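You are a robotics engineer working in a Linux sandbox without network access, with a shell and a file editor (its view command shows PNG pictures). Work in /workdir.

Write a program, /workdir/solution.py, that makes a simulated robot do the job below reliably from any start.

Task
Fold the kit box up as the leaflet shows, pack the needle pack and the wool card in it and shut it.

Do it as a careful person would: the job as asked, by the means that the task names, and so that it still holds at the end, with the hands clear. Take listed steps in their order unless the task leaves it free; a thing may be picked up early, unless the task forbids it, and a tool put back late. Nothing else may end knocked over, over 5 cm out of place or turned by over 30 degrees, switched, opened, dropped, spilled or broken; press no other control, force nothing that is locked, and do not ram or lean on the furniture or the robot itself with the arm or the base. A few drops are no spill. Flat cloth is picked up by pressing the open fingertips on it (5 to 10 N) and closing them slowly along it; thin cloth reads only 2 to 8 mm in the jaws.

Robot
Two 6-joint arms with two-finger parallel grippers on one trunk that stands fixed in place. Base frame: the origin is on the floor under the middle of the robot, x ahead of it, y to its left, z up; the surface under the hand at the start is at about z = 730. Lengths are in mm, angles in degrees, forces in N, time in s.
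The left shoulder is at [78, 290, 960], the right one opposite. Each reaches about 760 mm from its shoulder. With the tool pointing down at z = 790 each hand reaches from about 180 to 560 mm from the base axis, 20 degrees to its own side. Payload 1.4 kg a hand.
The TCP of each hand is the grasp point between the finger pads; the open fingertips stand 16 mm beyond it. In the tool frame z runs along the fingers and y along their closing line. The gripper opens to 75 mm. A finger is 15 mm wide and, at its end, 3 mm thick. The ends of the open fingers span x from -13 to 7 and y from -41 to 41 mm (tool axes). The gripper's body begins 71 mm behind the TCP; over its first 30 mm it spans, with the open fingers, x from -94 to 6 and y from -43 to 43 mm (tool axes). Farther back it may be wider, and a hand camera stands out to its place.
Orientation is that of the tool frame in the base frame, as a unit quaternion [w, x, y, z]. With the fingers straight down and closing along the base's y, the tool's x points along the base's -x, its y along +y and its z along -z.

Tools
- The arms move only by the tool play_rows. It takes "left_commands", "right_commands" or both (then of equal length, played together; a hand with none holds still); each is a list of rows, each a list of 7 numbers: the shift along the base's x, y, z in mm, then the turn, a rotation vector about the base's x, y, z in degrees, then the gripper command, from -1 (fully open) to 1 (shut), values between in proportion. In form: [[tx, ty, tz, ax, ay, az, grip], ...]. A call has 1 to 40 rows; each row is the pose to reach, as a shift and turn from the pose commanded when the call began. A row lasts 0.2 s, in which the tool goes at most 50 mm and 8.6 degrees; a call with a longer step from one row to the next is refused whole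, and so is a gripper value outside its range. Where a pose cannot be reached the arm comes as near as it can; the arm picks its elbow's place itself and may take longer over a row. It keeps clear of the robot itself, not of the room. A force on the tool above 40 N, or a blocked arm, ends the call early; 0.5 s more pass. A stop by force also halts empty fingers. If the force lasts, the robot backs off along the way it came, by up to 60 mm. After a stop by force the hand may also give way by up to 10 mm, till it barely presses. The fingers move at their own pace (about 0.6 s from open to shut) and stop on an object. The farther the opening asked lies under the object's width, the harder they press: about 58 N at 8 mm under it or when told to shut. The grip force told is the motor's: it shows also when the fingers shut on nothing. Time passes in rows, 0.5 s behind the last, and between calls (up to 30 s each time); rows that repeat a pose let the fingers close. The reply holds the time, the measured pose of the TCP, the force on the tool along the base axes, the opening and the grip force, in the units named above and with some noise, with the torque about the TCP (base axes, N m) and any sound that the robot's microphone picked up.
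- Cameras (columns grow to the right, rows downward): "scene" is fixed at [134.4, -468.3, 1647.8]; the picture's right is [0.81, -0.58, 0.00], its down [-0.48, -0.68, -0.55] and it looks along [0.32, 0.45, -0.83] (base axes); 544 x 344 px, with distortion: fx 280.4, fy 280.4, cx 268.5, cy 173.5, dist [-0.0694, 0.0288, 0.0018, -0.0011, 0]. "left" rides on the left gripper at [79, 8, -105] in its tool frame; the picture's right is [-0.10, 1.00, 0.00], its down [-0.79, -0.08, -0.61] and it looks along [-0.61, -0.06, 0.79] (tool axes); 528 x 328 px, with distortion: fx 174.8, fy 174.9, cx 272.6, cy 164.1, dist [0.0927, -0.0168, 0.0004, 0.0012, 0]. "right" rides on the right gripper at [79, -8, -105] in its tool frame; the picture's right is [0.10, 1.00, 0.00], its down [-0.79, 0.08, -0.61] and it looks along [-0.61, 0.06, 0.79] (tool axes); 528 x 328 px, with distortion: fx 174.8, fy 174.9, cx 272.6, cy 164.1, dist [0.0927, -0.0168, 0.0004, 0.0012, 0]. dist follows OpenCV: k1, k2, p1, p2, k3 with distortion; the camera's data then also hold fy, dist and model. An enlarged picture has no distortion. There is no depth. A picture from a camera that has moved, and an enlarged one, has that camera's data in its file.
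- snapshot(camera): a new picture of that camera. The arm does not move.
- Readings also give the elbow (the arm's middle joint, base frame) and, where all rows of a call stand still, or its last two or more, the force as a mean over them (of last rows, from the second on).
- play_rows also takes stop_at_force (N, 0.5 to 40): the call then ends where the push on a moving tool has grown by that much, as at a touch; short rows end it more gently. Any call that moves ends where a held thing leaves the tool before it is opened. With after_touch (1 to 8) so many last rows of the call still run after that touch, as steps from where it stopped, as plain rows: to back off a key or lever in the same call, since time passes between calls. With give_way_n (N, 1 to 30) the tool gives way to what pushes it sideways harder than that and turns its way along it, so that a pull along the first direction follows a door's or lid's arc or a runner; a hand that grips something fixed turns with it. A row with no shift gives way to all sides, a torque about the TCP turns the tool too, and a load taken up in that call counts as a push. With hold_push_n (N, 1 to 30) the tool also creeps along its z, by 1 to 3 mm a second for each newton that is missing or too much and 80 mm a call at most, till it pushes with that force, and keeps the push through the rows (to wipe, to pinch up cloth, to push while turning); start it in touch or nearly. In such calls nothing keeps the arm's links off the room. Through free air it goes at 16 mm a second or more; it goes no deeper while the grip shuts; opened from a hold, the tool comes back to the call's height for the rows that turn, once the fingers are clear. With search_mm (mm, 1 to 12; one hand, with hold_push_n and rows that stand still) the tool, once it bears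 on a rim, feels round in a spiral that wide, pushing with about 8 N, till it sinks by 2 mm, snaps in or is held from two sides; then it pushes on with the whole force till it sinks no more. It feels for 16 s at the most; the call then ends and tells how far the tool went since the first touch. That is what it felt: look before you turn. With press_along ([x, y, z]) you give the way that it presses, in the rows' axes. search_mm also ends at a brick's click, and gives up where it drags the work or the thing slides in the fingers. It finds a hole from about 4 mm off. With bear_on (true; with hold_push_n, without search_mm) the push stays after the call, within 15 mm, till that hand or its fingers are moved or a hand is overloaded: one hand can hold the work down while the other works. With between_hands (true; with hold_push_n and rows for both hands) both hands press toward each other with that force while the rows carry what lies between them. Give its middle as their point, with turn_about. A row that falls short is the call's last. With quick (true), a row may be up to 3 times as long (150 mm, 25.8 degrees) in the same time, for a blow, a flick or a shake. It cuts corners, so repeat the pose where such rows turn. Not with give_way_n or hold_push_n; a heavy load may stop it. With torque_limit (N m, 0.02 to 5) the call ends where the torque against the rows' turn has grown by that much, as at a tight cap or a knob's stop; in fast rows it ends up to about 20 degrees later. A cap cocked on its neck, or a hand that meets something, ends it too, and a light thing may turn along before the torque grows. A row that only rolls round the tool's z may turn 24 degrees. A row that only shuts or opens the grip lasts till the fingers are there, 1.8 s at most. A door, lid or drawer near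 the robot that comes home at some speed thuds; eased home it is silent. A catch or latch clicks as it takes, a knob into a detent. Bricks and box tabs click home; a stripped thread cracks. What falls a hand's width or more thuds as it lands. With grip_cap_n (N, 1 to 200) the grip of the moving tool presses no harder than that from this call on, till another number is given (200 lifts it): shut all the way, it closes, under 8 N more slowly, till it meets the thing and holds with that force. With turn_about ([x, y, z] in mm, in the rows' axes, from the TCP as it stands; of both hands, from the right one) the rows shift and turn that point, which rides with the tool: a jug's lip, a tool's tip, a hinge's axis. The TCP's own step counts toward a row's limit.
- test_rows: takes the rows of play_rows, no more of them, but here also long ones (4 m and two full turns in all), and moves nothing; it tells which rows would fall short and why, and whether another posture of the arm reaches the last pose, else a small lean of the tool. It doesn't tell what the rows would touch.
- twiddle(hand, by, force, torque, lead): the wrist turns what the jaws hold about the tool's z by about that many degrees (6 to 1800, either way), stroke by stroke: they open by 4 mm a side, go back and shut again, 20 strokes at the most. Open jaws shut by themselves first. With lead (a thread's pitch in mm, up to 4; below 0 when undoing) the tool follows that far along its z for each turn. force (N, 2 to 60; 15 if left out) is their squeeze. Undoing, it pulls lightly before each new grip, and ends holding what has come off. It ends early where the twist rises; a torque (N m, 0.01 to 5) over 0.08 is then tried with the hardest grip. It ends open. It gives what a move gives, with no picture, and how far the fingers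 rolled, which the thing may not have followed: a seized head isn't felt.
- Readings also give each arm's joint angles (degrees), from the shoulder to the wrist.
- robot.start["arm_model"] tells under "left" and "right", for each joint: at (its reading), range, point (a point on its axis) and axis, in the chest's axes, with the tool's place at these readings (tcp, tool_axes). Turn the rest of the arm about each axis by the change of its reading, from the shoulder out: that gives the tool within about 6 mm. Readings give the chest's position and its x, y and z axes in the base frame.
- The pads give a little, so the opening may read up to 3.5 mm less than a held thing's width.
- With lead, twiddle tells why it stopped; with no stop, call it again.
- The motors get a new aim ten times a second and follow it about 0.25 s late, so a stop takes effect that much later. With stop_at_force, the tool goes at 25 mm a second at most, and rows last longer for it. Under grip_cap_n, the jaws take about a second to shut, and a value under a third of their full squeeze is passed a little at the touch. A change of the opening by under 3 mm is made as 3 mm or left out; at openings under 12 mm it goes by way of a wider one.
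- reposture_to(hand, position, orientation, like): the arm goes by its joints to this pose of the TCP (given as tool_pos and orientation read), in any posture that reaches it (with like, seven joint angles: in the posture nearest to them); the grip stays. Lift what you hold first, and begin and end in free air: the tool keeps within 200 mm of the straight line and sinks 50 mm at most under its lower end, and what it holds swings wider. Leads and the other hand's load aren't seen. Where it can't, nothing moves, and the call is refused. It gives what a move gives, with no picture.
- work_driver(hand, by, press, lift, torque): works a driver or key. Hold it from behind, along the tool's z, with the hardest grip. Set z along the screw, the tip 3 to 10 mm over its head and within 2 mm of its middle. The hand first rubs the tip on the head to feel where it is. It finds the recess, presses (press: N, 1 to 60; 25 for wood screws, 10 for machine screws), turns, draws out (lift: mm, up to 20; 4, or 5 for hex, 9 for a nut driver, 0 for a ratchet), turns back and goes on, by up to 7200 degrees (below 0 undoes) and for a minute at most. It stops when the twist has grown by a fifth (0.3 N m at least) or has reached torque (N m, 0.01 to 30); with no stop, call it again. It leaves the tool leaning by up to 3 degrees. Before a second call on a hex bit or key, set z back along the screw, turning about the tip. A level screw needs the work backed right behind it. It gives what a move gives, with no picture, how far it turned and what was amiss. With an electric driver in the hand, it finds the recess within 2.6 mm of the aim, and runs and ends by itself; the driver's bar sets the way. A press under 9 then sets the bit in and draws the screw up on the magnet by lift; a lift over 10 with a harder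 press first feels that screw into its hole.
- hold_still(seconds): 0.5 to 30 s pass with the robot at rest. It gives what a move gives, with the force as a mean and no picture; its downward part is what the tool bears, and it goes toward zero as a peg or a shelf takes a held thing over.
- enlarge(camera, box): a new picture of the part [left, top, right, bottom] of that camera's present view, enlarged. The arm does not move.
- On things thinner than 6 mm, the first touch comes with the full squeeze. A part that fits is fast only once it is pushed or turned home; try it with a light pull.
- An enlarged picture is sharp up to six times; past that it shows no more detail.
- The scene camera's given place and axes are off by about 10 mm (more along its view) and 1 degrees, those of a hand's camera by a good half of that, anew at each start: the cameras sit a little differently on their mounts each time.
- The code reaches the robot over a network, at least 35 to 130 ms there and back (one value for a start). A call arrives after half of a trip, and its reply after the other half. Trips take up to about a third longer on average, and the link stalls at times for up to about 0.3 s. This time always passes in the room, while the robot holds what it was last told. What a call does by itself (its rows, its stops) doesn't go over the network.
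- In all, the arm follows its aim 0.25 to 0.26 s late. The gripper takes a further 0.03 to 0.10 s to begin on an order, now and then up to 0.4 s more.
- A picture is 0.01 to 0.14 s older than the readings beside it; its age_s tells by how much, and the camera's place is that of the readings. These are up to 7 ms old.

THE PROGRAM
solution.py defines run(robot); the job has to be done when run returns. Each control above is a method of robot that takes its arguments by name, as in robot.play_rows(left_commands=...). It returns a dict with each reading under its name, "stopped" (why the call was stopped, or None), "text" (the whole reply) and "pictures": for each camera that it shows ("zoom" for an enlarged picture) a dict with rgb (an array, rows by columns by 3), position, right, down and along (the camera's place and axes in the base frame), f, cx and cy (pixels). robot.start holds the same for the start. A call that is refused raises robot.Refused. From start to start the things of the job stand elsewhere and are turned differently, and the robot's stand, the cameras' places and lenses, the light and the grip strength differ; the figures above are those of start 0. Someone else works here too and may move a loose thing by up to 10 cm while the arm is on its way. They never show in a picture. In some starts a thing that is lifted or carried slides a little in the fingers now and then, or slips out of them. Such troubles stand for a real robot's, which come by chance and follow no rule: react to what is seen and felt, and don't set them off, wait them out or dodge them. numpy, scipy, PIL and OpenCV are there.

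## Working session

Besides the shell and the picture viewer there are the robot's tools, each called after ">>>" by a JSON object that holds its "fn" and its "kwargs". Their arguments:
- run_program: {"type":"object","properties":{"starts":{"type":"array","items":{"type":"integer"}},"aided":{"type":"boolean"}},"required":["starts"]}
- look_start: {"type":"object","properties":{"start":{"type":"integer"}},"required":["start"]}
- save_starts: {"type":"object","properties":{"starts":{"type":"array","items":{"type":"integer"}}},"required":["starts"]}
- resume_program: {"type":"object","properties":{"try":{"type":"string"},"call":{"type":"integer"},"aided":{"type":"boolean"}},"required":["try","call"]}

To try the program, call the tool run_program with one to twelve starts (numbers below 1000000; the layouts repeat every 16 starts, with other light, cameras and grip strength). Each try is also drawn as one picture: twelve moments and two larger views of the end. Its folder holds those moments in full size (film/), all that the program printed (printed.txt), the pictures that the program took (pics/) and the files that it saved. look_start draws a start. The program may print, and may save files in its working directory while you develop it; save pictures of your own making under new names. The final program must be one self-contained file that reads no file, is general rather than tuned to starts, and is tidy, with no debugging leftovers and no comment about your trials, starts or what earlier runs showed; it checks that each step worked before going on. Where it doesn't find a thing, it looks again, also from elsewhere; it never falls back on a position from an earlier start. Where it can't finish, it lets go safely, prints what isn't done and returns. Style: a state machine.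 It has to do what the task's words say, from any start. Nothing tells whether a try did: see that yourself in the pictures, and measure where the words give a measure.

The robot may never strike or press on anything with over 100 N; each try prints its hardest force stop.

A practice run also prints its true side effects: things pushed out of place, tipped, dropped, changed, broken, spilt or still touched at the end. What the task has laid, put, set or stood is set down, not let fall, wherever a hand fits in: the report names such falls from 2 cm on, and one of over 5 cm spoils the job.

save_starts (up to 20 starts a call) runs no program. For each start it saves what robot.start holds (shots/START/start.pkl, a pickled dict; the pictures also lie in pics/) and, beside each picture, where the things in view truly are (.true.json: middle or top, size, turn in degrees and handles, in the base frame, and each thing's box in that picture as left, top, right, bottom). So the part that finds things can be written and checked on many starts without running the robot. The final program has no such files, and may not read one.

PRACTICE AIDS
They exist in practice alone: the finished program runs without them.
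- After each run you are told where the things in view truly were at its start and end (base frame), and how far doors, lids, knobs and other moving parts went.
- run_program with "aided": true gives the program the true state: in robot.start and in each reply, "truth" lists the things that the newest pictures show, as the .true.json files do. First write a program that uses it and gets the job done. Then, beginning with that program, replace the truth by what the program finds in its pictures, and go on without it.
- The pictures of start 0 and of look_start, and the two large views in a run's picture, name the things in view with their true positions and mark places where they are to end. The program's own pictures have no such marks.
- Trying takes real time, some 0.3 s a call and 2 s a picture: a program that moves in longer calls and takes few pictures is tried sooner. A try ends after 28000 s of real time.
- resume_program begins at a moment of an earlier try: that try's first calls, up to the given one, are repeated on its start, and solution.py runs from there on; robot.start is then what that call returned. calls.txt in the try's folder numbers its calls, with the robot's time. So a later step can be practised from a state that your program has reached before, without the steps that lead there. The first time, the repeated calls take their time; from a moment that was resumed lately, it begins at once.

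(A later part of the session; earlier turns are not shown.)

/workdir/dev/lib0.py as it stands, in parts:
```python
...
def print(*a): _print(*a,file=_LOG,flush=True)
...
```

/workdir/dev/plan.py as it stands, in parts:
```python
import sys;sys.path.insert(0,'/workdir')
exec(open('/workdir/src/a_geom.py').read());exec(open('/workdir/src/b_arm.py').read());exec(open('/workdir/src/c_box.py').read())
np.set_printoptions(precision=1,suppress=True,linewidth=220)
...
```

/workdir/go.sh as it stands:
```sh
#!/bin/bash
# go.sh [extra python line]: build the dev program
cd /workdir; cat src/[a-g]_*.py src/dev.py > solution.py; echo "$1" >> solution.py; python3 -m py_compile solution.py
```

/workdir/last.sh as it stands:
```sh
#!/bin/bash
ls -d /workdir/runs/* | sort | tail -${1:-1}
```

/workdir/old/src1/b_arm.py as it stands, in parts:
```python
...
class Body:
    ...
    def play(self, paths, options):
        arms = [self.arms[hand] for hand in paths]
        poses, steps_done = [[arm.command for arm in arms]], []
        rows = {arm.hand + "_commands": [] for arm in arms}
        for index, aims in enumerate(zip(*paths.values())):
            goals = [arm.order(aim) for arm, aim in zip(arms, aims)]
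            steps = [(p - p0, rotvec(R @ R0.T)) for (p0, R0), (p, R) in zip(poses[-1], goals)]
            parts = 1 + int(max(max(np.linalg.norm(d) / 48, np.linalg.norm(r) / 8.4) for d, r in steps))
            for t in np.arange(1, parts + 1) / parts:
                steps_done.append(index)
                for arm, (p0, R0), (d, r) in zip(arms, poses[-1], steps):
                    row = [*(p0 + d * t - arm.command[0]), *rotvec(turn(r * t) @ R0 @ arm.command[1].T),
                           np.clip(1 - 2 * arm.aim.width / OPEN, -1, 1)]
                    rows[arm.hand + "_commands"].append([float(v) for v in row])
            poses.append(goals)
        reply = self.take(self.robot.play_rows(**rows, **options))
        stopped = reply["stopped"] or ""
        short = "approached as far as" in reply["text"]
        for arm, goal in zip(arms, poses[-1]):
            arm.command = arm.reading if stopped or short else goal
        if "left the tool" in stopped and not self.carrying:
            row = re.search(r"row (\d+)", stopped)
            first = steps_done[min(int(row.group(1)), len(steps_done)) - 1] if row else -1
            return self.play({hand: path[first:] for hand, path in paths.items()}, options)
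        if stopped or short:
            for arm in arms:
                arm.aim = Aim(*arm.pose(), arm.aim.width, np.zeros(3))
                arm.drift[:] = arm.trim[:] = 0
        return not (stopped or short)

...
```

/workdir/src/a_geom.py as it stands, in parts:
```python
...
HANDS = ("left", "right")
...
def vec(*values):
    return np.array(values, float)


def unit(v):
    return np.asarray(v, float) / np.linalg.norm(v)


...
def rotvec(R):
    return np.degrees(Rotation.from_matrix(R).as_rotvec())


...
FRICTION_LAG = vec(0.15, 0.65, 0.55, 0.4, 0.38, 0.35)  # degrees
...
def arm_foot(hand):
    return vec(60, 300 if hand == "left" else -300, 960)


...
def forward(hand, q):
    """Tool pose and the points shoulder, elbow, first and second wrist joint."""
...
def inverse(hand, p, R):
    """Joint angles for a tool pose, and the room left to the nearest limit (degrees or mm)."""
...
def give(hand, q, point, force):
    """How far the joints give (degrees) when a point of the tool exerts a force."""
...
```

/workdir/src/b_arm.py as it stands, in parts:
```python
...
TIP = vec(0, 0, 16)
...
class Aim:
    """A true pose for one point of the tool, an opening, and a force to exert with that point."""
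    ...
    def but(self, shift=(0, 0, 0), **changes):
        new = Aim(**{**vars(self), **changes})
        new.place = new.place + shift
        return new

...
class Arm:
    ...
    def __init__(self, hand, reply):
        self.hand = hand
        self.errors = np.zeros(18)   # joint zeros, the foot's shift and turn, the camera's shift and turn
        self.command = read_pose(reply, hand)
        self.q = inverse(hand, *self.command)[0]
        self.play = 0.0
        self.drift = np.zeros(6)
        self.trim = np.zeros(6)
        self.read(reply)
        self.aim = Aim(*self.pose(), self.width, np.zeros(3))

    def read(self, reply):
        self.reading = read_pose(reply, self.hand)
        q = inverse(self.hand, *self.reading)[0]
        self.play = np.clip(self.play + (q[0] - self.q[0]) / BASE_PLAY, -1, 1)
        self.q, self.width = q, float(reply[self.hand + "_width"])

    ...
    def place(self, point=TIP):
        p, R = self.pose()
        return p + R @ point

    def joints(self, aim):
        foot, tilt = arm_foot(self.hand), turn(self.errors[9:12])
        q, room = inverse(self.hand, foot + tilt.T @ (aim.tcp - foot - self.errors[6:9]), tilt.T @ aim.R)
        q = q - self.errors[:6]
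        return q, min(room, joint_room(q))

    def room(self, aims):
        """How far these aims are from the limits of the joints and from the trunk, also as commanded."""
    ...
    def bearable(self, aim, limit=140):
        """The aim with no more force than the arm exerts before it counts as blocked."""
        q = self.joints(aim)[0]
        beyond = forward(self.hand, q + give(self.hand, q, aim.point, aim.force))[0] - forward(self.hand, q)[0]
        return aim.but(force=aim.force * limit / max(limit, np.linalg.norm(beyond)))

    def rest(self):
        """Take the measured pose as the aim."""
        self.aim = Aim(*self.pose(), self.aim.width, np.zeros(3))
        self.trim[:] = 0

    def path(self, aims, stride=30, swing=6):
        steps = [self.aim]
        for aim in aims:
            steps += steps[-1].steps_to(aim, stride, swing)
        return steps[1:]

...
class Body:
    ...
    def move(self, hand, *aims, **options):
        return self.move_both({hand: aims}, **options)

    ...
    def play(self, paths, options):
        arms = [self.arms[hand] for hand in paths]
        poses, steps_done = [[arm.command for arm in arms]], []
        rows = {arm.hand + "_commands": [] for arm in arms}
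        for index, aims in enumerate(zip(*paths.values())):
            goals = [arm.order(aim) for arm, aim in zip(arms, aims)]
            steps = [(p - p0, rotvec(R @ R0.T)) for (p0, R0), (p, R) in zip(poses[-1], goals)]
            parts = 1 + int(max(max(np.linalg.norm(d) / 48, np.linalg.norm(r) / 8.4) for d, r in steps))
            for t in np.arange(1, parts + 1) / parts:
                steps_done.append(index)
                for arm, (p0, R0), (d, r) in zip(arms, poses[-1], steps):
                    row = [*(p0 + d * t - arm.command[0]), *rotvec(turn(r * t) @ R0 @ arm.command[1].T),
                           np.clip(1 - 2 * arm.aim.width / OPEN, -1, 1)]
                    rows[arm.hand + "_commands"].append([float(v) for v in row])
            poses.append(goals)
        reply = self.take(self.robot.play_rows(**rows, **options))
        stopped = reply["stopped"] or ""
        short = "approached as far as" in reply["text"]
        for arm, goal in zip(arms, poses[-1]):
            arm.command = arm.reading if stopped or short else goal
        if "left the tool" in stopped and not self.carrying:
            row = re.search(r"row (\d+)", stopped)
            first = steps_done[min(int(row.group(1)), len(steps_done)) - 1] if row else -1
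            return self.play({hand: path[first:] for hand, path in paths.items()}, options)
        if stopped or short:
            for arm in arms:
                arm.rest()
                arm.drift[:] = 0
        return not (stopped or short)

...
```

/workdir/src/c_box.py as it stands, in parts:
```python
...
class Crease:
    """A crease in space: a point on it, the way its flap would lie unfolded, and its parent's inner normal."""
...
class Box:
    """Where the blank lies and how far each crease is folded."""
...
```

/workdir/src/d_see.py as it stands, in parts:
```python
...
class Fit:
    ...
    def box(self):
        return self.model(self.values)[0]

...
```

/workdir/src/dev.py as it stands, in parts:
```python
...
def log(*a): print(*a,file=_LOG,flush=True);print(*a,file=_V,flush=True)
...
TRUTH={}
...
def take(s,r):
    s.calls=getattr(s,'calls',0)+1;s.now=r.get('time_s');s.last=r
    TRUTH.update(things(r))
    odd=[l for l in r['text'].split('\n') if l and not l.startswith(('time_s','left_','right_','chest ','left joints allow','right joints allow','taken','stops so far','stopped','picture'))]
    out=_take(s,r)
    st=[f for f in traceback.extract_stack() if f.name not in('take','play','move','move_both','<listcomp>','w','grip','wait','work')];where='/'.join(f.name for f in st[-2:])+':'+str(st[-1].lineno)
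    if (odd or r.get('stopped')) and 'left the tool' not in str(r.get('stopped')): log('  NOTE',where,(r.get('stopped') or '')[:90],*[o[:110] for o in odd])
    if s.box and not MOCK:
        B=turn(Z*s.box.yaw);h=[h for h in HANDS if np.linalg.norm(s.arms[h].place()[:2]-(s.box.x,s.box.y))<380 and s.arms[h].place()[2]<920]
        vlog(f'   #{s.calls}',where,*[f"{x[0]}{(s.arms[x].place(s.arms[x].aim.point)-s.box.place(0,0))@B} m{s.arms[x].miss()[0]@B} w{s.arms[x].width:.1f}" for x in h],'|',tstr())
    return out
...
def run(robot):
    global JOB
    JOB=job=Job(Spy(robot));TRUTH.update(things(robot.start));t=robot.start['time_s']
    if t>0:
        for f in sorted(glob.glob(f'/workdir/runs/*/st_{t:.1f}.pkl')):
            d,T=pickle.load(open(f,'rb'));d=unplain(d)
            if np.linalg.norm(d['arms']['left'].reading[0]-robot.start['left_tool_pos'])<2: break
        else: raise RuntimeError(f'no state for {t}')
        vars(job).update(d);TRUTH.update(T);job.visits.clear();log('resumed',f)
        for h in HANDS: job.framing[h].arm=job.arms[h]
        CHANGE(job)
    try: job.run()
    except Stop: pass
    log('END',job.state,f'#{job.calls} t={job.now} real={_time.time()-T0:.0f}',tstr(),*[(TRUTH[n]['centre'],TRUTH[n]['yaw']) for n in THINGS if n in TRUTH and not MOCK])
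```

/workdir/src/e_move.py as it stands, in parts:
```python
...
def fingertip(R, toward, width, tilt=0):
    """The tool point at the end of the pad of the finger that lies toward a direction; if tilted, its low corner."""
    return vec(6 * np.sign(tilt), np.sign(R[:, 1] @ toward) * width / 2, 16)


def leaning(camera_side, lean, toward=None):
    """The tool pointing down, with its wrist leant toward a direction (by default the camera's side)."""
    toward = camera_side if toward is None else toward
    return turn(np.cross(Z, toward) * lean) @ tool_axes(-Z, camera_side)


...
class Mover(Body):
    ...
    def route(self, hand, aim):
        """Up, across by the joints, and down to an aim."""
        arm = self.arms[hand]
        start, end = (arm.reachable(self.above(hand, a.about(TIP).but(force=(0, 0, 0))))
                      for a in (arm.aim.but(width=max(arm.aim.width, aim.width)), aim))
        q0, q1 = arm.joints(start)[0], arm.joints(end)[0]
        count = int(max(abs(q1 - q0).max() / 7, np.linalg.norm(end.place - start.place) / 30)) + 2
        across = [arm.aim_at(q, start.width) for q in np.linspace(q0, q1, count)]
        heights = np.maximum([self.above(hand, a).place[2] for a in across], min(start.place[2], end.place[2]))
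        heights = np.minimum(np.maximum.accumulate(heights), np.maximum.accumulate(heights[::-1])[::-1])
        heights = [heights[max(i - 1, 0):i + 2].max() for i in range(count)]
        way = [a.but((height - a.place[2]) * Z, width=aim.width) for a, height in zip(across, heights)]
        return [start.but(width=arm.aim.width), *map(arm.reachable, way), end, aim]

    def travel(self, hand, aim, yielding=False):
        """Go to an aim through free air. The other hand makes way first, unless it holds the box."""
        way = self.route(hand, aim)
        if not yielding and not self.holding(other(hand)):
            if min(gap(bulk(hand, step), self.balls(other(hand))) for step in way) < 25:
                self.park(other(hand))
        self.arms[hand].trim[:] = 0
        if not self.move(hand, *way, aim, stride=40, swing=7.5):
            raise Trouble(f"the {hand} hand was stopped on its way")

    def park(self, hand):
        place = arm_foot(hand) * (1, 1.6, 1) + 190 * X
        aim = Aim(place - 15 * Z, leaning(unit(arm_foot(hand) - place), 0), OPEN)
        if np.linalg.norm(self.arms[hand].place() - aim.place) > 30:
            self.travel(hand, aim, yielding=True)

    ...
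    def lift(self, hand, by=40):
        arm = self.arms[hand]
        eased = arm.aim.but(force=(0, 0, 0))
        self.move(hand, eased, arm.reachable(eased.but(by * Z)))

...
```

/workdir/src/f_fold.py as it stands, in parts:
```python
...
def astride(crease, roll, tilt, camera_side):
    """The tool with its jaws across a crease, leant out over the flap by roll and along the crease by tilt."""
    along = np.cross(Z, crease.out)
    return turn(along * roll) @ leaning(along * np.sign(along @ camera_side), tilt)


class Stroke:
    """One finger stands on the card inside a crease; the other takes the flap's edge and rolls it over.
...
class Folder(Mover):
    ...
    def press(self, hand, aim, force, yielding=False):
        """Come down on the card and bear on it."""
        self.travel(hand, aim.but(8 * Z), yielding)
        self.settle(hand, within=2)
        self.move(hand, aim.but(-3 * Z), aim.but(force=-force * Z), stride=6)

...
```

>>> {"fn": "resume_program", "kwargs": {"try": "066_start15", "call": 61, "aided": true}}

```text
start 15: the program ran to its end; ended at 586 s after 269 calls; force stops 1, the hardest at 40 N; side effects: none; picture: runs/067_start15/film.png
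truly, at the start (base frame, mm): kit box middle [443.0, 50.0, 731.0], turned -23.0 degrees; needle pack middle [490.0, -221.0, 740.0], turned -45.0 degrees; kit box inside top [443.0, 52.0, 733.0], turned -23.0 degrees; wool card middle [515.0, 435.0, 739.0], turned -1.0 degrees; kit box left back ear middle [379.0, 187.0, 731.0], turned to 0.0 degrees (shut 90.0, open 0.0); kit box left lid wing middle [427.0, 276.0, 731.0], turned to 0.0 degrees (shut 90.0, open 0.0); kit box back wall middle [482.0, 144.0, 731.0], turned to -0.0 degrees (shut 90.0, open 0.0); kit box left side middle [339.0, 93.0, 731.0], turned to -0.0 degrees (shut 90.0, open 0.0); kit box lid middle [520.0, 234.0, 731.0], turned to 0.0 degrees (shut 90.0, open 0.0); kit box left front ear middle [300.0, -1.0, 731.0], turned to -0.0 degrees (shut 90.0, open 0.0); kit box inner wall middle [381.0, -97.0, 731.0], turned to -0.0 degrees (shut 90.0, open 0.0); kit box wall top middle [392.0, -71.0, 731.0], turned to -0.0 degrees (shut 90.0, open 0.0); kit box front wall middle [403.0, -44.0, 731.0], turned to -0.0 degrees (shut 90.0, open 0.0); kit box lid flap middle [556.0, 319.0, 731.0], turned to 0.0 degrees (shut 90.0, open 0.0); kit box right back ear middle [585.0, 100.0, 731.0], turned to 0.0 degrees (shut 90.0, open 0.0); kit box right lid wing middle [615.0, 197.0, 731.0], turned to 0.0 degrees (shut 90.0, open 0.0)
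truly, at the end (base frame, mm): kit box middle [429.0, 53.0, 731.0], turned -4.0 degrees; needle pack middle [490.0, -221.0, 740.0], turned -45.0 degrees; kit box inside top [429.0, 54.0, 733.0], turned -4.0 degrees; wool card middle [515.0, 435.0, 739.0], turned -1.0 degrees; kit box right side middle [529.0, 45.0, 753.0], turned to 58.1 degrees (shut 90.0, open 0.0); kit box right front ear middle [521.0, -57.0, 753.0], turned to -0.5 degrees (shut 90.0, open 0.0); kit box right back ear middle [537.0, 146.0, 753.0], turned to -0.5 degrees (shut 90.0, open 0.0); kit box front wall middle [421.0, -49.0, 732.0], turned to 0.3 degrees (shut 90.0, open 0.0); kit box back wall middle [437.0, 155.0, 732.0], turned to 0.1 degrees (shut 90.0, open 0.0); kit box wall top middle [419.0, -78.0, 732.0], turned to 0.3 degrees (shut 90.0, open 0.0); kit box inner wall middle [417.0, -107.0, 732.0], turned to 0.1 degrees (shut 90.0, open 0.0); kit box left side middle [317.0, 61.0, 732.0], turned to 0.2 degrees (shut 90.0, open 0.0); kit box left front ear middle [310.0, -41.0, 732.0], turned to 0.3 degrees (shut 90.0, open 0.0); kit box left back ear middle [325.0, 163.0, 732.0], turned to 0.1 degrees (shut 90.0, open 0.0); kit box lid middle [444.0, 251.0, 732.0], turned to -0.2 degrees (shut 90.0, open 0.0); kit box right lid wing middle [546.0, 247.0, 732.0], turned to 0.6 degrees (shut 90.0, open 0.0)
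truly, parts that move: kit box left back ear turns from 90 (shut) to 0 (open) degrees: 0 at the start, 0 to 0.1 on the way, 0.1 at the end; kit box left lid wing turns from 90 (shut) to 0 (open) degrees: 0 at the start, 0 to 0.2 on the way, 0.2 at the end; kit box back wall turns from 90 (shut) to 0 (open) degrees: -0 at the start, -0.4 to 0.3 on the way, 0.1 at the end; kit box left side turns from 90 (shut) to 0 (open) degrees: -0 at the start, -0 to 0.2 on the way, 0.2 at the end; kit box lid turns from 90 (shut) to 0 (open) degrees: 0 at the start, -0.4 to 0.3 on the way, -0.2 at the end; kit box left front ear turns from 90 (shut) to 0 (open) degrees: -0 at the start, -0 to 0.3 on the way, 0.3 at the end; kit box inner wall turns from 90 (shut) to 0 (open) degrees: -0 at the start, -0 to 0.2 on the way, 0.1 at the end; kit box wall top turns from 90 (shut) to 0 (open) degrees: -0 at the start, -0.2 to 0.4 on the way, 0.3 at the end
```

```bash
cd /workdir; cat $(./last.sh)/log.txt
```

```text
resumed /workdir/runs/066_start15/st_133.0.pkl
== sides #61 t=133.0 real=41 [443, 50] -23.0 t0 
  slide to (410,60,0)
  see l (432,55,-14) err[-7.   1.8  0.8] q1.00/151/1
  slide to (410,60,0)
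  see l (426,59,-9) err[-6.8  2.2  0.9] q1.00/168/1
  slide to (410,60,0)
  see l (422,60,-6) err[-6.1  1.8  0.3] q1.00/172/1
  slide to (410,60,0)
  see l (418,59,-4) err[-6.2  1.5  1.2] q1.00/169/1
  stroke rs l cam-1 tilt0 roll33 d10 peak39 N16 room9
  NOTE sides/stroke:1252 stopped in row 2 (left hand): the arm was blocked (hand on something outside); the command
  see l (417,61,-3) err[-6.   1.7  0.5] rs=7/7 q0.99/358/2
  stroke rs l cam-1 tilt0 roll33 d13 peak48 N16 room9
  NOTE sides/stroke:1252 stopped in row 2 (left hand): the arm was blocked (hand on something outside); the command
  see l (409,61,-3) err[-5.   1.4  0.8] rs=16/16 q0.99/343/2
  stroke rs l cam-1 tilt0 roll33 d14 peak58 N16 room8
  NOTE sides/stroke:1252 stopped in row 2 (left hand): the arm was blocked (hand on something outside); the command
  NOTE sides/stroke:1252 stopped in row 5 (left hand): the arm was blocked (hand on something outside); the command
  see l (404,63,-3) err[-5.4  1.5  0.6] rs=18/18 q0.99/353/2
  stroke rs l cam+1 tilt0 roll33 d17 peak62 N20 room20
  see l (402,67,-3) err[-5.9  1.6  1.1] rs=28/27 q0.99/347/2
  stroke rs l cam+1 tilt0 roll45 d19 peak92 N19 room26
  NOTE sides/stroke:1252 stopped in row 2 (left hand): the force on the tool passed its limit at 40 N (the readings
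  see l (380,72,-5) err[-6.5  2.8  1.2] rs=49/51 q0.98/243/2
  slide to (410,60,0)
  see l (398,63,-2) err[-5.5  1.6  0.3] q1.00/129/1
  stroke rs l cam+1 tilt0 roll45 d29 peak158 N20 room52
  see l (392,65,-2) err[-5.5  2.6  1.3] rs=79/78 q0.98/227/2
  stroke rs l cam+1 tilt0 roll45 d51 peak166 N22 room35
  see l (400,62,-3) err[-5.4  2.5  1.4] rs=64/62 q0.97/268/2
  stroke rs l cam+1 tilt0 roll45 d39 peak158 N20 room49
  see l (413,58,-3) err[-4.7  2.1  1.2] rs=62/60 q0.97/260/2
  stroke rs l cam+1 tilt0 roll45 d37 peak158 N19 room55
  see l (425,54,-3) err[-3.9  1.4  0.6] rs=60/58 q0.98/258/2
END sides #330 t=585.5 real=254 [429, 53] -4.0 t0 rs=58 ([515.0, 435.0, 739.0], -1.0) ([490.0, -221.0, 740.0], -45.0)
```

```bash
cd /workdir; f=runs/067_start15/calls_log.txt; grep -v "settle\|travel" $f | cut -c1-190 | awk 'NR<14 || (NR>36 && NR<50)'; echo ...; grep -v "settle\|travel" $f | tail -78 | cut -c1-150
```

```text
resumed /workdir/runs/066_start15/st_133.0.pkl
== sides #61 t=133.0 real=41 [443, 50] -23.0 t0 
STATE sides 61 133.0
   #67 slide/press:1167 r[   2.  -132.4    0.8] m[-2.   2.4  2.2] w0.0 | [443, 50] -23.0 t0 
   #72 slide/press:1167 l[ -2.7 228.6   1.4] m[2.7 1.4 1.6] w0.0 r[   2.1 -132.4    0.8] m[-2.1  2.4  2.2] w0.0 | [443, 50] -23.0 t0 
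   #73 arrange/slide:1208 l[-116.8  205.6    0.1] m[3.7 4.9 2.9] w0.0 r[  18.  -128.7    0.3] m[2.6 5.  2.7] w0.0 | [439, 52] -15.0 t0 
   #74 arrange/slide:1214 l[-119.8  206.    -0.6] m[10.5  9.5  3.6] w0.0 r[  18.5 -128.     0.3] m[4.6 9.2 2.7] w0.0 | [439, 53] -15.0 t0 
   #75 arrange/slide:1214 l[-118.8  206.7   -0.7] m[16.2 13.3  3.7] w0.0 r[  18.7 -127.9    0.5] m[ 6.4 13.3  2.5] w0.0 | [439, 53] -15.0 t0 
   #76 arrange/slide:1214 l[-118.5  207.4   -0.7] m[21.7 16.5  3.7] w0.0 r[  18.9 -127.7    0.3] m[ 8.  17.3  2.7] w0.0 | [439, 53] -15.0 t0 
   #77 arrange/slide:1214 l[-118.4  207.7   -0.7] m[27.1 19.2  3.7] w0.0 r[  19.4 -127.9    0.4] m[ 9.2 21.4  2.6] w0.0 | [439, 53] -15.0 t0 
   #78 arrange/slide:1217 l[-117.4  210.2   37. ] m[ 1.9 -0.6 -1. ] w0.0 r[  16.7 -130.2   30.7] m[3.4 3.5 5.6] w0.0 | [439, 53] -15.0 t0 
  slide to (410,60,0)
  see l (432,55,-14) err[-7.   1.8  0.8] q1.00/151/1
  stroke rs l cam-1 tilt0 roll33 d10 peak39 N16 room9
   #128 sides/stroke:1248 l[114.3  25.5   0.7] m[-0.6 -0.5  0.3] w74.9 | [424, 58] -5.0 t0 
   #129 sides/stroke:1249 l[110.5  26.4  -6. ] m[ 3.2 -1.4  7.1] w74.6 | [424, 58] -5.0 t0 
   #130 sides/stroke:1250 l[107.5  25.3  -7. ] m[ 0.2 -0.3  8.4] w61.4 | [426, 57] -4.0 t0 
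   #131 sides/stroke:1252 l[73.3 24.9 -5.4] m[3.2 0.1 8.9] w57.1 | [427, 57] -4.0 t0 rs=12
   #132 sides/stroke:1252 l[71.6 24.7 -5.1] m[4.9 0.3 9.2] w56.1 | [427, 57] -4.0 t0 rs=26
  NOTE sides/stroke:1252 stopped in row 2 (left hand): the arm was blocked (hand on something outside); the command
   #133 sides/stroke:1252 l[81.7 24.   1.9] m[-5.2  1.   2.7] w47.5 | [426, 58] -4.0 t0 rs=7
   #134 sides/stroke:1255 l[96.9 25.1 30.8] m[ 1.4 -0.4  1.1] w47.5 | [426, 58] -4.0 t0 rs=7
   #135 sides/stroke:1256 l[79.  24.1  0.5] m[-2.5  0.9  4.2] w73.9 | [424, 58] -4.0 t0 rs=7
   #136 sides/stroke:1257 l[81.3 23.6  4. ] m[-4.8  1.4  0.6] w74.2 | [424, 58] -4.0 t0 rs=7
   #137 sides/stroke:1258 l[63.6 26.3 47.6] m[12.9 -1.3 11.7] w74.6 | [423, 59] -4.0 t0 rs=7
  see l (417,61,-3) err[-6.   1.7  0.5] rs=7/7 q0.99/358/2
...
  NOTE sides/stroke:1252 stopped in row 2 (left hand): the force on the tool passed its limit at 40 N (the readings
   #212 sides/stroke:1252 l[62.5 27.4  2.2] m[ 5.  -2.4  2.6] w44.2 | [387, 69] -6.0 t0 rs=64
   #213 sides/stroke:1252 l[56.9 23.3 -6. ] m[10.7  1.7 11.1] w42.2 | [388, 69] -5.0 t0 rs=66
   #214 sides/stroke:1255 l[56.3 23.7 -7.3] m[11.2  1.3 12.4] w42.6 | [388, 69] -5.0 t0 rs=66
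   #215 sides/stroke:1256 l[61.8 23.7 -0.5] m[5.8 1.3 5.6] w74.2 | [388, 68] -5.0 t0 rs=51
   #216 sides/stroke:1257 l[65.  24.8  4.1] m[2.6 0.2 1. ] w74.6 | [388, 68] -5.0 t0 rs=51
   #217 sides/stroke:1258 l[54.4 23.8 44.5] m[13.1  1.2 14.7] w74.9 | [386, 69] -6.0 t0 rs=51
  see l (380,72,-5) err[-6.5  2.8  1.2] rs=49/51 q0.98/243/2
STATE sides 222 402.2
   #228 slide/press:1167 r[  -1.7 -129.9    0.5] m[ 1.7 -0.1  2.5] w0.0 | [386, 69] -6.0 t0 rs=51
   #234 slide/press:1167 l[ -2.6 225.1  -0.7] m[2.6 4.9 3.7] w0.0 r[  -1.6 -129.9    0.4] m[ 1.6 -0.1  2.6] w0.0 | [386, 69] -6.0 t0 rs=51
   #235 arrange/slide:1208 l[  2.7 218.1  -1.1] m[9.6 1.9 4.1] w0.0 r[  26.3 -137.1    0.4] m[15.9 -1.7  2.6] w0.0 | [397, 63] -4.0 t0 rs=50
   #236 arrange/slide:1214 l[  5.3 216.8  -1. ] m[16.5  5.1  4. ] w0.0 r[  40.9 -138.9    0.4] m[17.1 -1.6  2.6] w0.0 | [403, 61] -3.0 t0 rs=50
   #237 arrange/slide:1214 l[  5.7 216.4  -1. ] m[23.1  8.7  4. ] w0.0 r[  43.2 -139.     0.5] m[16.  -1.3  2.5] w0.0 | [405, 61] -3.0 t0 rs=50
   #238 arrange/slide:1214 l[  6.  217.4  -0.7] m[29.4 11.2  3.7] w0.0 r[  43.2 -139.     0.5] m[14.9 -1.   2.5] w0.0 | [405, 61] -3.0 t0 rs=50
   #239 arrange/slide:1214 l[  6.3 218.   -0.4] m[35.4 13.3  3.4] w0.0 r[  43.2 -138.7    0.8] m[13.9 -1.1  2.2] w0.0 | [405, 61] -3.0 t0 rs=50
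   #240 arrange/slide:1217 l[ -3.  219.6  20.6] m[10.8 -1.  15. ] w0.0 r[  37.9 -142.4   31.1] m[6.1 3.6 5.7] w0.0 | [404, 61] -2.0 t0 rs=50
  slide to (410,60,0)
  see l (398,63,-2) err[-5.5  1.6  0.3] q1.00/129/1
STATE sides 244 444.1
  stroke rs l cam+1 tilt0 roll45 d29 peak158 N20 room52
   #250 sides/stroke:1248 l[54.6 23.2  1.4] m[3.3 1.8 2.3] w74.6 | [400, 61] -3.0 t0 rs=46
   #251 sides/stroke:1249 l[52.3 21.3 -3.1] m[5.5 3.7 6.8] w74.2 | [400, 61] -3.0 t0 rs=46
   #252 sides/stroke:1250 l[47.3 22.5 -5.3] m[10.5  2.5  9. ] w61.1 | [401, 61] -3.0 t0 rs=56
   #253 sides/stroke:1252 l[45.4 22.2 -6.4] m[12.4  2.8 10.7] w54.1 | [401, 61] -3.0 t0 rs=76
   #254 sides/stroke:1252 l[45.6 23.4 -6.8] m[12.2  1.6 11.7] w43.9 | [401, 61] -3.0 t0 rs=98
   #255 sides/stroke:1252 l[45.8 22.8 -8.5] m[12.   2.2 13.6] w37.3 | [401, 61] -3.0 t0 rs=110
   #256 sides/stroke:1254 l[50.3 22.8 -6. ] m[ 7.5  2.2 11.2] w23.1 | [401, 61] -3.0 t0 rs=126
   #257 sides/stroke:1254 l[55.4 20.  -5. ] m[ 2.4  5.  10.1] w11.6 | [401, 61] -3.0 t0 rbe=-5 rfe=-5 rs=137
   #258 sides/stroke:1255 l[55.4 20.  -5. ] m[ 2.4  5.  10.1] w11.6 | [401, 61] -3.0 t0 rbe=-6 rfe=-6 rs=137
   #259 sides/stroke:1256 l[58.9 20.3  1.1] m[-1.1  4.7  4. ] w74.2 | [401, 61] -3.0 t0 rs=78
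   #260 sides/stroke:1257 l[54.5 23.2  5.7] m[ 3.3  1.8 -0.6] w74.9 | [398, 62] -3.0 t0 rs=78
   #261 sides/stroke:1258 l[55.  20.6 60.5] m[ 2.9  4.4 -1.2] w74.9 | [398, 62] -3.0 t0 rs=78
  see l (392,65,-2) err[-5.5  2.6  1.3] rs=79/78 q0.98/227/2
STATE sides 266 481.5
  stroke rs l cam+1 tilt0 roll45 d51 peak166 N22 room35
   #273 sides/stroke:1248 l[32.9 23.8  1.6] m[2.9 1.2 2.5] w74.9 | [402, 60] -4.0 t0 rs=59
   #274 sides/stroke:1249 l[28.7 22.7 -3.3] m[7.2 2.3 7.5] w74.2 | [402, 60] -4.0 t0 rs=58
   #275 sides/stroke:1250 l[24.8 23.5 -4.9] m[11.   1.5  9. ] w66.7 | [403, 60] -4.0 t0 rs=62
   #276 sides/stroke:1252 l[22.7 23.3 -7. ] m[13.1  1.7 11.6] w34.3 | [403, 60] -4.0 t0 rs=62
   #277 sides/stroke:1252 l[ 22.1  24.4 -11.3] m[13.7  0.6 16.4] w30.0 | [403, 60] -4.0 t0 rs=62
   #278 sides/stroke:1254 l[25.7 23.5 -9.2] m[10.1  1.5 14.3] w21.1 | [404, 59] -4.0 t0 rs=62
   #279 sides/stroke:1254 l[25.9 23.4 -9.7] m[ 9.9  1.6 14.8] w12.2 | [405, 59] -4.0 t0 rs=62
   #280 sides/stroke:1255 l[26.  23.4 -9.7] m[ 9.8  1.6 14.8] w12.2 | [405, 59] -4.0 t0 rs=62
   #281 sides/stroke:1256 l[32.  22.   0.5] m[3.8 3.  4.6] w73.9 | [405, 59] -4.0 t0 rs=62
   #282 sides/stroke:1257 l[34.7 24.3  5.5] m[ 1.1  0.7 -0.4] w74.6 | [405, 59] -4.0 t0 rs=62
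   #283 sides/stroke:1258 l[37.  21.9 64.5] m[-1.2  3.1 -5.2] w74.9 | [405, 59] -4.0 t0 rs=62
  see l (400,62,-3) err[-5.4  2.5  1.4] rs=64/62 q0.97/268/2
STATE sides 288 519.3
  stroke rs l cam+1 tilt0 roll45 d39 peak158 N20 room49
   #294 sides/stroke:1248 l[43.7 24.7  1.4] m[4.3 0.3 2.6] w74.6 | [414, 57] -4.0 t0 rs=46
   #295 sides/stroke:1249 l[39.3 22.9 -4. ] m[8.7 2.1 8. ] w73.9 | [414, 57] -4.0 t0 rs=45
   #296 sides/stroke:1250 l[36.4 24.  -5.5] m[11.5  1.   9.5] w66.3 | [415, 57] -4.0 t0 rs=51
   #297 sides/stroke:1252 l[34.6 23.8 -6.9] m[13.3  1.2 11.5] w50.5 | [416, 56] -4.0 t0 rs=60
   #298 sides/stroke:1252 l[38.4 24.  -7.2] m[ 9.5  1.  12.3] w29.0 | [417, 56] -4.0 t0 rs=60
   #299 sides/stroke:1254 l[38.7 23.8 -7.7] m[ 9.3  1.2 12.8] w15.8 | [418, 56] -4.0 t0 rs=60
   #300 sides/stroke:1254 l[39.3 24.1 -7.7] m[ 8.7  0.9 12.8] w15.8 | [418, 56] -4.0 t0 rs=60
   #301 sides/stroke:1255 l[39.3 24.1 -7.7] m[ 8.7  0.9 12.8] w15.8 | [418, 56] -4.0 t0 rs=60
   #302 sides/stroke:1256 l[44.7 23.1  0.9] m[3.2 1.9 4.2] w74.2 | [418, 56] -4.0 t0 rs=60
   #303 sides/stroke:1257 l[47.3 24.4  5.4] m[ 0.6  0.6 -0.3] w74.9 | [418, 56] -4.0 t0 rs=60
   #304 sides/stroke:1258 l[46.1 22.2 57.2] m[1.9 2.8 2. ] w74.9 | [418, 56] -4.0 t0 rs=60
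  see l (413,58,-3) err[-4.7  2.1  1.2] rs=62/60 q0.97/260/2
STATE sides 309 552.7
  stroke rs l cam+1 tilt0 roll45 d37 peak158 N19 room55
   #315 sides/stroke:1248 l[46.3 23.7  2. ] m[3.1 1.3 2. ] w74.9 | [425, 53] -4.0 t0 rs=38
   #316 sides/stroke:1249 l[41.8 23.4 -4.3] m[7.7 1.6 8.2] w74.2 | [425, 53] -4.0 t0 rs=38
   #317 sides/stroke:1250 l[38.1 24.2 -6.2] m[11.4  0.8 10.1] w63.4 | [426, 53] -4.0 t0 rs=44
   #318 sides/stroke:1252 l[37.5 23.4 -6.7] m[11.9  1.6 11.3] w51.8 | [427, 53] -4.0 t0 rs=58
   #319 sides/stroke:1252 l[38.4 22.9 -8.7] m[11.   2.1 13.8] w26.7 | [428, 53] -4.0 t0 rs=58
   #320 sides/stroke:1254 l[42.3 22.  -5.2] m[ 7.2  3.  10.3] w22.4 | [429, 53] -4.0 t0 rs=58
   #321 sides/stroke:1254 l[42.1 22.  -5.9] m[ 7.3  3.  11. ] w13.5 | [429, 53] -4.0 t0 rs=58
   #322 sides/stroke:1255 l[42.2 21.9 -6.2] m[ 7.2  3.1 11.3] w13.5 | [429, 53] -4.0 t0 rs=58
   #323 sides/stroke:1256 l[46.7 22.2  0.5] m[2.8 2.8 4.6] w74.2 | [429, 53] -4.0 t0 rs=58
   #324 sides/stroke:1257 l[49.3 23.2  5.5] m[ 0.1  1.8 -0.4] w74.9 | [429, 53] -4.0 t0 rs=58
   #325 sides/stroke:1258 l[48.1 24.4 60.4] m[ 1.3  0.6 -1.2] w74.9 | [429, 53] -4.0 t0 rs=58
  see l (425,54,-3) err[-3.9  1.4  0.6] rs=60/58 q0.98/258/2
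STATE sides 330 585.5
END sides #330 t=585.5 real=254 [429, 53] -4.0 t0 rs=58 ([515.0, 435.0, 739.0], -1.0) ([490.0, -221.0, 740.0], -45.0)
```

```bash
cd /workdir; grep -l "press 18" runs/*/log.txt runs/*/printed.txt 2>/dev/null; for f in $(grep -l "press 18" runs/*/log.txt runs/*/printed.txt 2>/dev/null | tail -1); do cut -c1-200 $f | head -30; done; grep -n -A14 "def sweep_way" old/src1/e_ops.py; grep -h "blocked" runs/067_start15/*.txt | head -2 | cut -c1-600
```

```text
runs/037_start15/log.txt
[np.float64(14.79785322214542), np.float64(45.39739254520539)]
hold right 34 [   0. -150.    3.] [ 0.   0.5 -0.9]
sweep l at [74.9 26.8 39.1] miss [ 6.  -1.8  2.1] [-0.7 -1.1 -0.1] F [ 2.  -1.7  0.7] w 0.0 | [385, 11, 731] 0.0 t0 ls=80.2 rs=107.0
sweep l at [55.1 27.4 29.9] miss [11.3 -2.4  6.2] [-1.1 -2.2 -0.2] F [ 5.4 -1.5  2. ] w 0.0 | [385, 11, 731] 0.0 t0 ls=80.2 rs=135.6
sweep l at [52.  26.7 27.4] miss [ 4.8 -1.7  1. ] [-0.3 -1.2 -0.5] F [ 5.6 -1.6  5.4] w 0.0 | [384, 11, 731] 0.0 t0 ls=80.2 rbe=-3.6 rfe=-3.6 rs=138.1
press 12 l at [48.  26.7 21.2] miss [ 5.4 -1.7  2.8] [-0.2 -1.1 -0.2] F [ 3.7 -1.  12.1] w 0.0 | [384, 11, 731] 0.0 t0 ls=80.2 rbe=-19.7 rfe=-19.4 rs=145.2
press 18 l at [44.3 25.7 16.2] miss [ 9.  -0.7  7.8] [-0.1 -1.5 -0.1] F [ 4.6 -1.4 17.2] w 0.0 | [384, 11, 731] 0.0 t0 ls=80.2 rbe=-37.3 rfe=-36.9 rs=151.1
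press 24 l at [38.2 26.2  6.7] miss [15.2 -1.2 17.3] [-0.6 -2.7  0.1] F [ 5.6 -1.3 21.5] w 0.0 | [384, 11, 731] 0.0 t0 ls=80.2 rbe=-77.7 rfe=-77.4 rs=162.5
free [384, 11, 732] 0.0 t0 ls=80.2 rbe=-39.7 rfe=-39.5 rs=95.0
sweep l at [-78.8  24.7  41.5] miss [-3.2  0.3 -0.2] [ 0.2  0.6 -0.1] F [-1.8  1.4  0.6] w 0.0 | [384, 11, 732] 0.0 t0 ls=99.3 rbe=-39.7 rfe=-39.5 rs=95.0
sweep l at [-59.4  24.4  34.1] miss [-7.4  0.6  2.3] [-0.   1.1 -0.1] F [-2.8  1.8  1. ] w 0.0 | [384, 11, 732] 0.0 t0 ls=126.7 rbe=-39.7 rfe=-39.5 rs=95.0
sweep l at [-52.6  24.4  28.6] miss [-4.3  0.6 -0.2] [-0.3  0.8 -0. ] F [-4.8  0.6  3.9] w 0.0 | [384, 11, 731] 0.0 t0 lbe=-3.0 lfe=-3.0 ls=137.6 rbe=-39.7 rfe=-39.5 rs=95.0
press 12 l at [-51.4  23.5  22.6] miss [-1.9  1.5  1.4] [ 0.4 -0.4 -0.1] F [-2.1 -0.2 11.8] w 0.0 | [384, 11, 731] 0.0 t0 lbe=-17.8 lfe=-17.6 ls=144.5 rbe=-39.7 rfe=-39.5 rs=95.0
press 18 l at [-49.5  23.4  18.5] miss [-3.9  1.6  5.5] [ 0.4 -0.3 -0.1] F [-2.6 -0.6 17.8] w 0.0 | [384, 11, 731] 0.0 t0 lbe=-34.5 lfe=-34.1 ls=150.3 rbe=-39.7 rfe=-39.5 rs=95.0
press 24 l at [-46.2  22.9   9.8] miss [-7.2  2.1 14.1] [ 0.4  0.3 -0.1] F [-2.4 -1.  21. ] w 0.0 | [384, 11, 731] 0.0 t0 lbe=-76.7 lfe=-76.4 ls=162.3 rbe=-39.7 rfe=-39.5 rs=95.0
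free [384, 11, 732] 0.0 t0 lbe=-38.5 lfe=-38.3 ls=94.6 rbe=-39.7 rfe=-39.5 rs=95.0
STATE sides t 286.1
234:    def sweep_way(self, flap, side, end, depth=11):
235-        """With the back of the shut fingers, turn a standing flap over by its edge, then by its face."""
236-        R, way = astride(flap, 0, 0, side), []
237-        for angle in np.linspace(flap.angle, end, 14):
238-            if angle < 90:
239-                point, radius = fingertip(R, -flap.out, 10) - depth * Z, flap.length
240-            else:
241-                point, radius = fingertip(R, -flap.out, 7), flap.length - depth
242-            moment = min(4 * (angle - flap.angle), 35 + 1.65 * angle)
243-            way.append(Aim(flap.at(angle, radius) - CARD / 2 * flap.normal(angle), R, 0, point,
244-                           moment / radius * flap.normal(angle)))
245-        return way
  NOTE sides/stroke:1252 stopped in row 2 (left hand): the arm was blocked (hand on something outside); the command
  NOTE sides/stroke:1252 stopped in row 2 (left hand): the arm was blocked (hand on something outside); the command
```

```bash
cd /workdir; cat > t14.py <<'E'
exec(open('t12.py').read().split("if __name__")[0])
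def show(box,name,spot,h,fac,tilt,roll,N=None):
    flap=box.flap(name,spot*box.back);along=np.cross(Z,flap.out);along*=np.sign(along[1]+.01*-along[0]);a=A[h]
    k=Stroke(flap,fac*along,tilt,roll,160,99);print(name,flap.angle,h,fac,tilt,roll)
    for x in k.way:
        x=a.bearable(x) if N is None else x.but(force=-N*Z)
        q=a.joints(x)[0];dq=give(h,q,x.point,x.force);p0,R0,_=forward(h,q);p,R,_=forward(h,q+dq)
        print('   N',round(-x.force[2]),'q',q,'dq',dq,'off',p-p0,round(np.linalg.norm(p-p0)),'rot',round(np.linalg.norm(rotvec(R@R0.T))),'tcpz',round(p[2]))
show(Box(418,59,-4),'right side',25,'left',-1,0,33)
show(Box(404,63,-3).but({'right side':18}),'right side',25,'left',1,0,33)
show(Box(402,67,-3).but({'right side':28}),'right side',25,'left',1,0,45)
show(Box(399,-42,0),'right lid wing',-10,'left',1,15,33,22)
E
python3 t14.py; cat dev/x1.py; grep -h "NOTE\|blocked" runs/05[3-7]*/log.txt | cut -c1-420 | head -5
```

```text
right side 0.0 left -1 0 33
   N 23 q [ 21.  72.  45.  66.  89. 107.] dq [ 0.  9.  4. -4.  7.  0.] off [-37.  37. -96.] 110 rot 12 tcpz 651
   N 23 q [ 21.  63.  62.  52.  91. 107.] dq [ 0.  9.  4. -1.  7. -0.] off [-55.  42. -94.] 117 rot 15 tcpz 657
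   N 23 q [ 22.  56.  74.  41.  93. 108.] dq [ 0.  9.  5.  3.  6. -1.] off [-73.  48. -93.] 128 rot 18 tcpz 661
   N 23 q [ 23.  51.  85.  30.  95. 108.] dq [ 0.  9.  5.  7.  5. -2.] off [-90.  52. -94.] 140 rot 21 tcpz 663
   N 20 q [ 23.  47.  94.  19.  97. 108.] dq [ 0.  8.  5.  9.  3. -2.] off [-95.  52. -90.] 141 rot 22 tcpz 670
   N 19 q [ 24.  44. 102.   8.  99. 108.] dq [ 0.  7.  4. 11.  2. -2.] off [-98.  51. -89.] 142 rot 23 tcpz 674
   N 17 q [ 25.  42. 110.  -3. 101. 108.] dq [ 0.  7.  4. 12.  1. -2.] off [-99.  50. -89.] 142 rot 24 tcpz 675
right side 18.0 left 1 0 33
   N 23 q [ 30.  72.  45.  64.  90. -63.] dq [ 0.  9.  4. -7. -3.  0.] off [-32.   8. -89.] 95 rot 6 tcpz 660
   N 23 q [ 32.  63.  62.  50.  93. -62.] dq [ 0.  9.  4. -3. -5.  1.] off [-50.  15. -87.] 101 rot 11 tcpz 666
   N 23 q [ 33.  56.  75.  37.  97. -61.] dq [ 0.  9.  4.  0. -6.  1.] off [-66.  22. -87.] 111 rot 14 tcpz 670
   N 23 q [ 34.  52.  85.  26. 100. -60.] dq [ 0.  9.  5.  4. -7.  2.] off [-81.  30. -89.] 124 rot 18 tcpz 671
   N 23 q [ 36.  48.  94.  15. 104. -60.] dq [ 0.  9.  5.  7. -8.  3.] off [-94.  37. -92.] 137 rot 22 tcpz 670
   N 22 q [ 37.  46. 102.   4. 108. -60.] dq [ 0.  8.  5.  9. -9.  3.] off [-97.  42. -93.] 140 rot 23 tcpz 672
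right side 28.0 left 1 0 45
   N 23 q [ 30.  69.  49.  61.  90. -63.] dq [ 0.  9.  4. -7. -3.  0.] off [-32.   8. -87.] 93 rot 6 tcpz 662
   N 23 q [ 31.  61.  65.  48.  93. -62.] dq [ 0.  9.  4. -3. -5.  1.] off [-49.  14. -85.] 99 rot 10 tcpz 668
   N 23 q [ 33.  55.  77.  37.  96. -61.] dq [ 0.  9.  4.  0. -6.  1.] off [-66.  22. -85.] 109 rot 14 tcpz 672
   N 23 q [ 34.  51.  87.  26. 100. -60.] dq [ 0.  9.  5.  4. -7.  2.] off [-80.  29. -86.] 121 rot 18 tcpz 673
   N 23 q [ 35.  47.  96.  15. 103. -60.] dq [ 0.  8.  5.  7. -8.  3.] off [-93.  37. -89.] 134 rot 21 tcpz 672
   N 22 q [ 37.  45. 104.   4. 107. -60.] dq [ 0.  8.  5.  9. -9.  3.] off [-98.  42. -91.] 140 rot 23 tcpz 672
   N 21 q [ 38.  44. 111.  -7. 111. -61.] dq [ 0.  8.  4. 11. -9.  3.] off [-96.  44. -92.] 140 rot 24 tcpz 672
   N 20 q [ 40.  44. 116. -19. 115. -62.] dq [ 0.  7.  4. 13. -9.  4.] off [-93.  46. -94.] 141 rot 25 tcpz 670
right lid wing 0.0 left 1 15 33
   N 22 q [ 17.  57.  73.  49.  75. -72.] dq [ 0.  8.  4. -4.  1. -1.] off [-34.  15. -71.] 80 rot 7 tcpz 678
   N 22 q [ 18.  51.  84.  38.  77. -71.] dq [ 0.  8.  4. -1.  1. -1.] off [-52.  19. -69.] 88 rot 10 tcpz 683
   N 22 q [ 19.  46.  93.  27.  79. -71.] dq [ 0.  8.  4.  2. -0.  0.] off [-69.  23. -69.] 100 rot 14 tcpz 686
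   N 22 q [ 20.  42. 102.  17.  81. -71.] dq [ 0.  8.  4.  6. -1.  1.] off [-86.  27. -71.] 115 rot 18 tcpz 686
   N 22 q [ 21.  39. 110.   6.  83. -70.] dq [ 0.  8.  5.  9. -2.  1.] off [-102.   32.  -75.] 130 rot 22 tcpz 685
   N 22 q [ 22.  37. 117.  -4.  86. -71.] dq [ 0.  8.  5. 12. -3.  2.] off [-115.   37.  -80.] 145 rot 25 tcpz 681
   N 22 q [ 23.  35. 124. -15.  88. -71.] dq [ 0.  8.  5. 15. -3.  3.] off [-127.   42.  -87.] 159 rot 28 tcpz 676
STOP_AT='sides'
_run=run
def run(robot):
    _run(robot);j=JOB;h='left';arm=j.arms[h]
    for tag,place,lean,chunk in(('one',(0,190),30,20),('many',(0,190),30,1),('slow',(0,190),30,40),('vert',(-20,150),0,20),('near',(-120,200),35,20)):
        p=j.box.place(*place,3);R=leaning(unit((arm_foot(h)-p)*(1,1,0)),lean);a=Aim(p,R,0,fingertip(R,X,0,lean))
        j.press(h,a,2);F=np.arange(4,35,2.) if chunk<40 else np.repeat(np.arange(4,35,4.),2)
        for i in range(0,len(F),chunk):
            if not j.move(h,*[a.but(force=-f*Z) for f in F[i:i+chunk]]): break
        m=re.search(r'row (\d+)',j.last['stopped'] or '');f=F[min(i+(int(m.group(1))-1 if m else chunk-1),len(F)-1)]
        q=arm.joints(a)[0];d=give(h,q,a.point,-f*Z);log(tag,'F',f,bool(m),'dq',d,'off',forward(h,q+d)[0]-forward(h,q)[0],'read',j.last[h+'_force'])
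        j.lift(h)
NOTE None ['heard: click, click']
NOTE stopped in row 7 (left hand): the arm was blocked (hand on something outside); the commanded pose is now the measured one []
NOTE stopped in row 6 (left hand): the arm was blocked (hand on something outside); the commanded pose is now the measured one []
NOTE None ["left hand out of reach, approached as far as the arm can: row 7 (row 7: the arm would meet the robot's body; short by 5.0 mm and 1.0 degrees)"]
NOTE None ['heard: click, click']
```

```bash
cd /workdir; python3 - <<'E'
p='src/b_arm.py';s=open(p).read()
s=s.replace('''        self.trim = np.zeros(6)
        self.read(reply)''','''        self.trim = np.zeros(6)
        self.unsure = False          # after a stop, the commanded pose is known only roughly
        self.read(reply)''')
s=s.replace('''    def path(self, aims''','''    def regain(self):
        """In free air, tell the commanded pose from the reading."""
        self.command, self.unsure = forward(self.hand, self.q + FRICTION_LAG * self.drift)[:2], False

    def path(self, aims''')
s=s.replace('''            arm.command = arm.reading if stopped or short else goal
''','''            arm.command = arm.reading if stopped or short else goal
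            arm.unsure |= bool(stopped or short)
''')
open(p,'w').write(s)
p='src/e_move.py';s=open(p).read()
s=s.replace('''        way = self.route(hand, aim)
        if not yielding''','''        arm = self.arms[hand]
        if arm.unsure:
            self.lift(hand, 30)
            arm.regain()
        way = self.route(hand, aim)
        if not yielding''').replace("        self.arms[hand].trim[:] = 0\n","        arm.trim[:] = 0\n")
open(p,'w').write(s)
p='src/dev.py';s=open(p).read()
s=s.replace("and 'left the tool' not in str(r.get('stopped')): log('  NOTE',where,(r.get('stopped') or '')[:90]",": (vlog if 'left the tool' in str(r.get('stopped')) else log)('  NOTE',where,(r.get('stopped') or '')[11:70]")
s=s.replace("        for h in HANDS: job.framing[h].arm=job.arms[h]\n","        for h in HANDS: job.framing[h].arm=job.arms[h];vars(job.arms[h]).setdefault('unsure',False)\n")
open(p,'w').write(s)
E
cat > dev/x2.py <<'E'
STOP_AT='sides'
_run=run
def truth(j):
    k=TRUTH['kit box'];return vec(*k['centre'][:2],k['yaw'])
def run(robot):
    _run(robot);j=JOB;h='left';arm=j.arms[h];j.park('right')
    for tag,w,lean,d in(('shut0',0,0,(-25,0)),('shut0',0,0,(25,0)),('shut0',0,0,(0,-25)),('shut20',0,20,(-25,0)),('shut20',0,20,(25,0)),('shut20',0,20,(0,25)),('open0',30,0,(-25,0)),('open0',30,0,(25,0)),('open20',30,20,(-25,0)),('open20',30,20,(25,0))):
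        t0=truth(j);p=Box(t0[0]-6,t0[1]+2,t0[2]).place(0,75,3);R=leaning(unit((arm_foot(h)-p)*(1,1,0)),lean);a=Aim(p,R,w,TIP+6*np.sign(lean)*X);d=vec(*d,0)
        j.press(h,a,10);p0=arm.place(a.point);t0=truth(j);out=[]
        for mu in(.2,.35,.5):
            j.move(h,a.but(d,force=10*(mu*unit(d)-Z)),stride=8);out.append(f"{(arm.place(a.point)-p0)@unit(d):.0f}/{(truth(j)-t0)[:2]@unit(d)[:2]:.0f}")
        log(tag,d,out,truth(j)-t0);arm.rest();j.lift(h,20)
    for tag,v,fac,tilt,roll in(('a',190,-1,0,33),('b',190,1,0,33),('c',190,1,0,0),('d',190,1,28,33),('e',20,-1,0,33),('f',20,1,0,45),('g',20,1,28,33),('h',20,-1,0,15)):
        t0=truth(j);p=Box(t0[0]-6,t0[1]+2,t0[2]).place(40,v,3);R=astride(Crease(p,X,Z,1,0),-roll,tilt,fac*Y);a=Aim(p+1.5*Z,R,60,fingertip(R,-X,60,tilt))
        if arm.room([a,a.but(force=-20*Z)])<0: log(tag,'no');continue
        j.press(h,a,10);o=None
        for f in np.arange(12,33,2.):
            c=arm.command
            if not j.move(h,a.but(force=-f*Z)): break
            o=(f,inverse(h,*arm.command)[0]-arm.q,arm.command[0]-arm.reading[0],round(np.linalg.norm(arm.command[0]-arm.reading[0])),round(np.linalg.norm(rotvec(arm.command[1]@arm.reading[1].T))),j.last[h+'_force'])
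        log(tag,'last ok',*o)
        j.lift(h)
E
./go.sh "$(cat dev/x2.py)"
```

```text
(no output)
```

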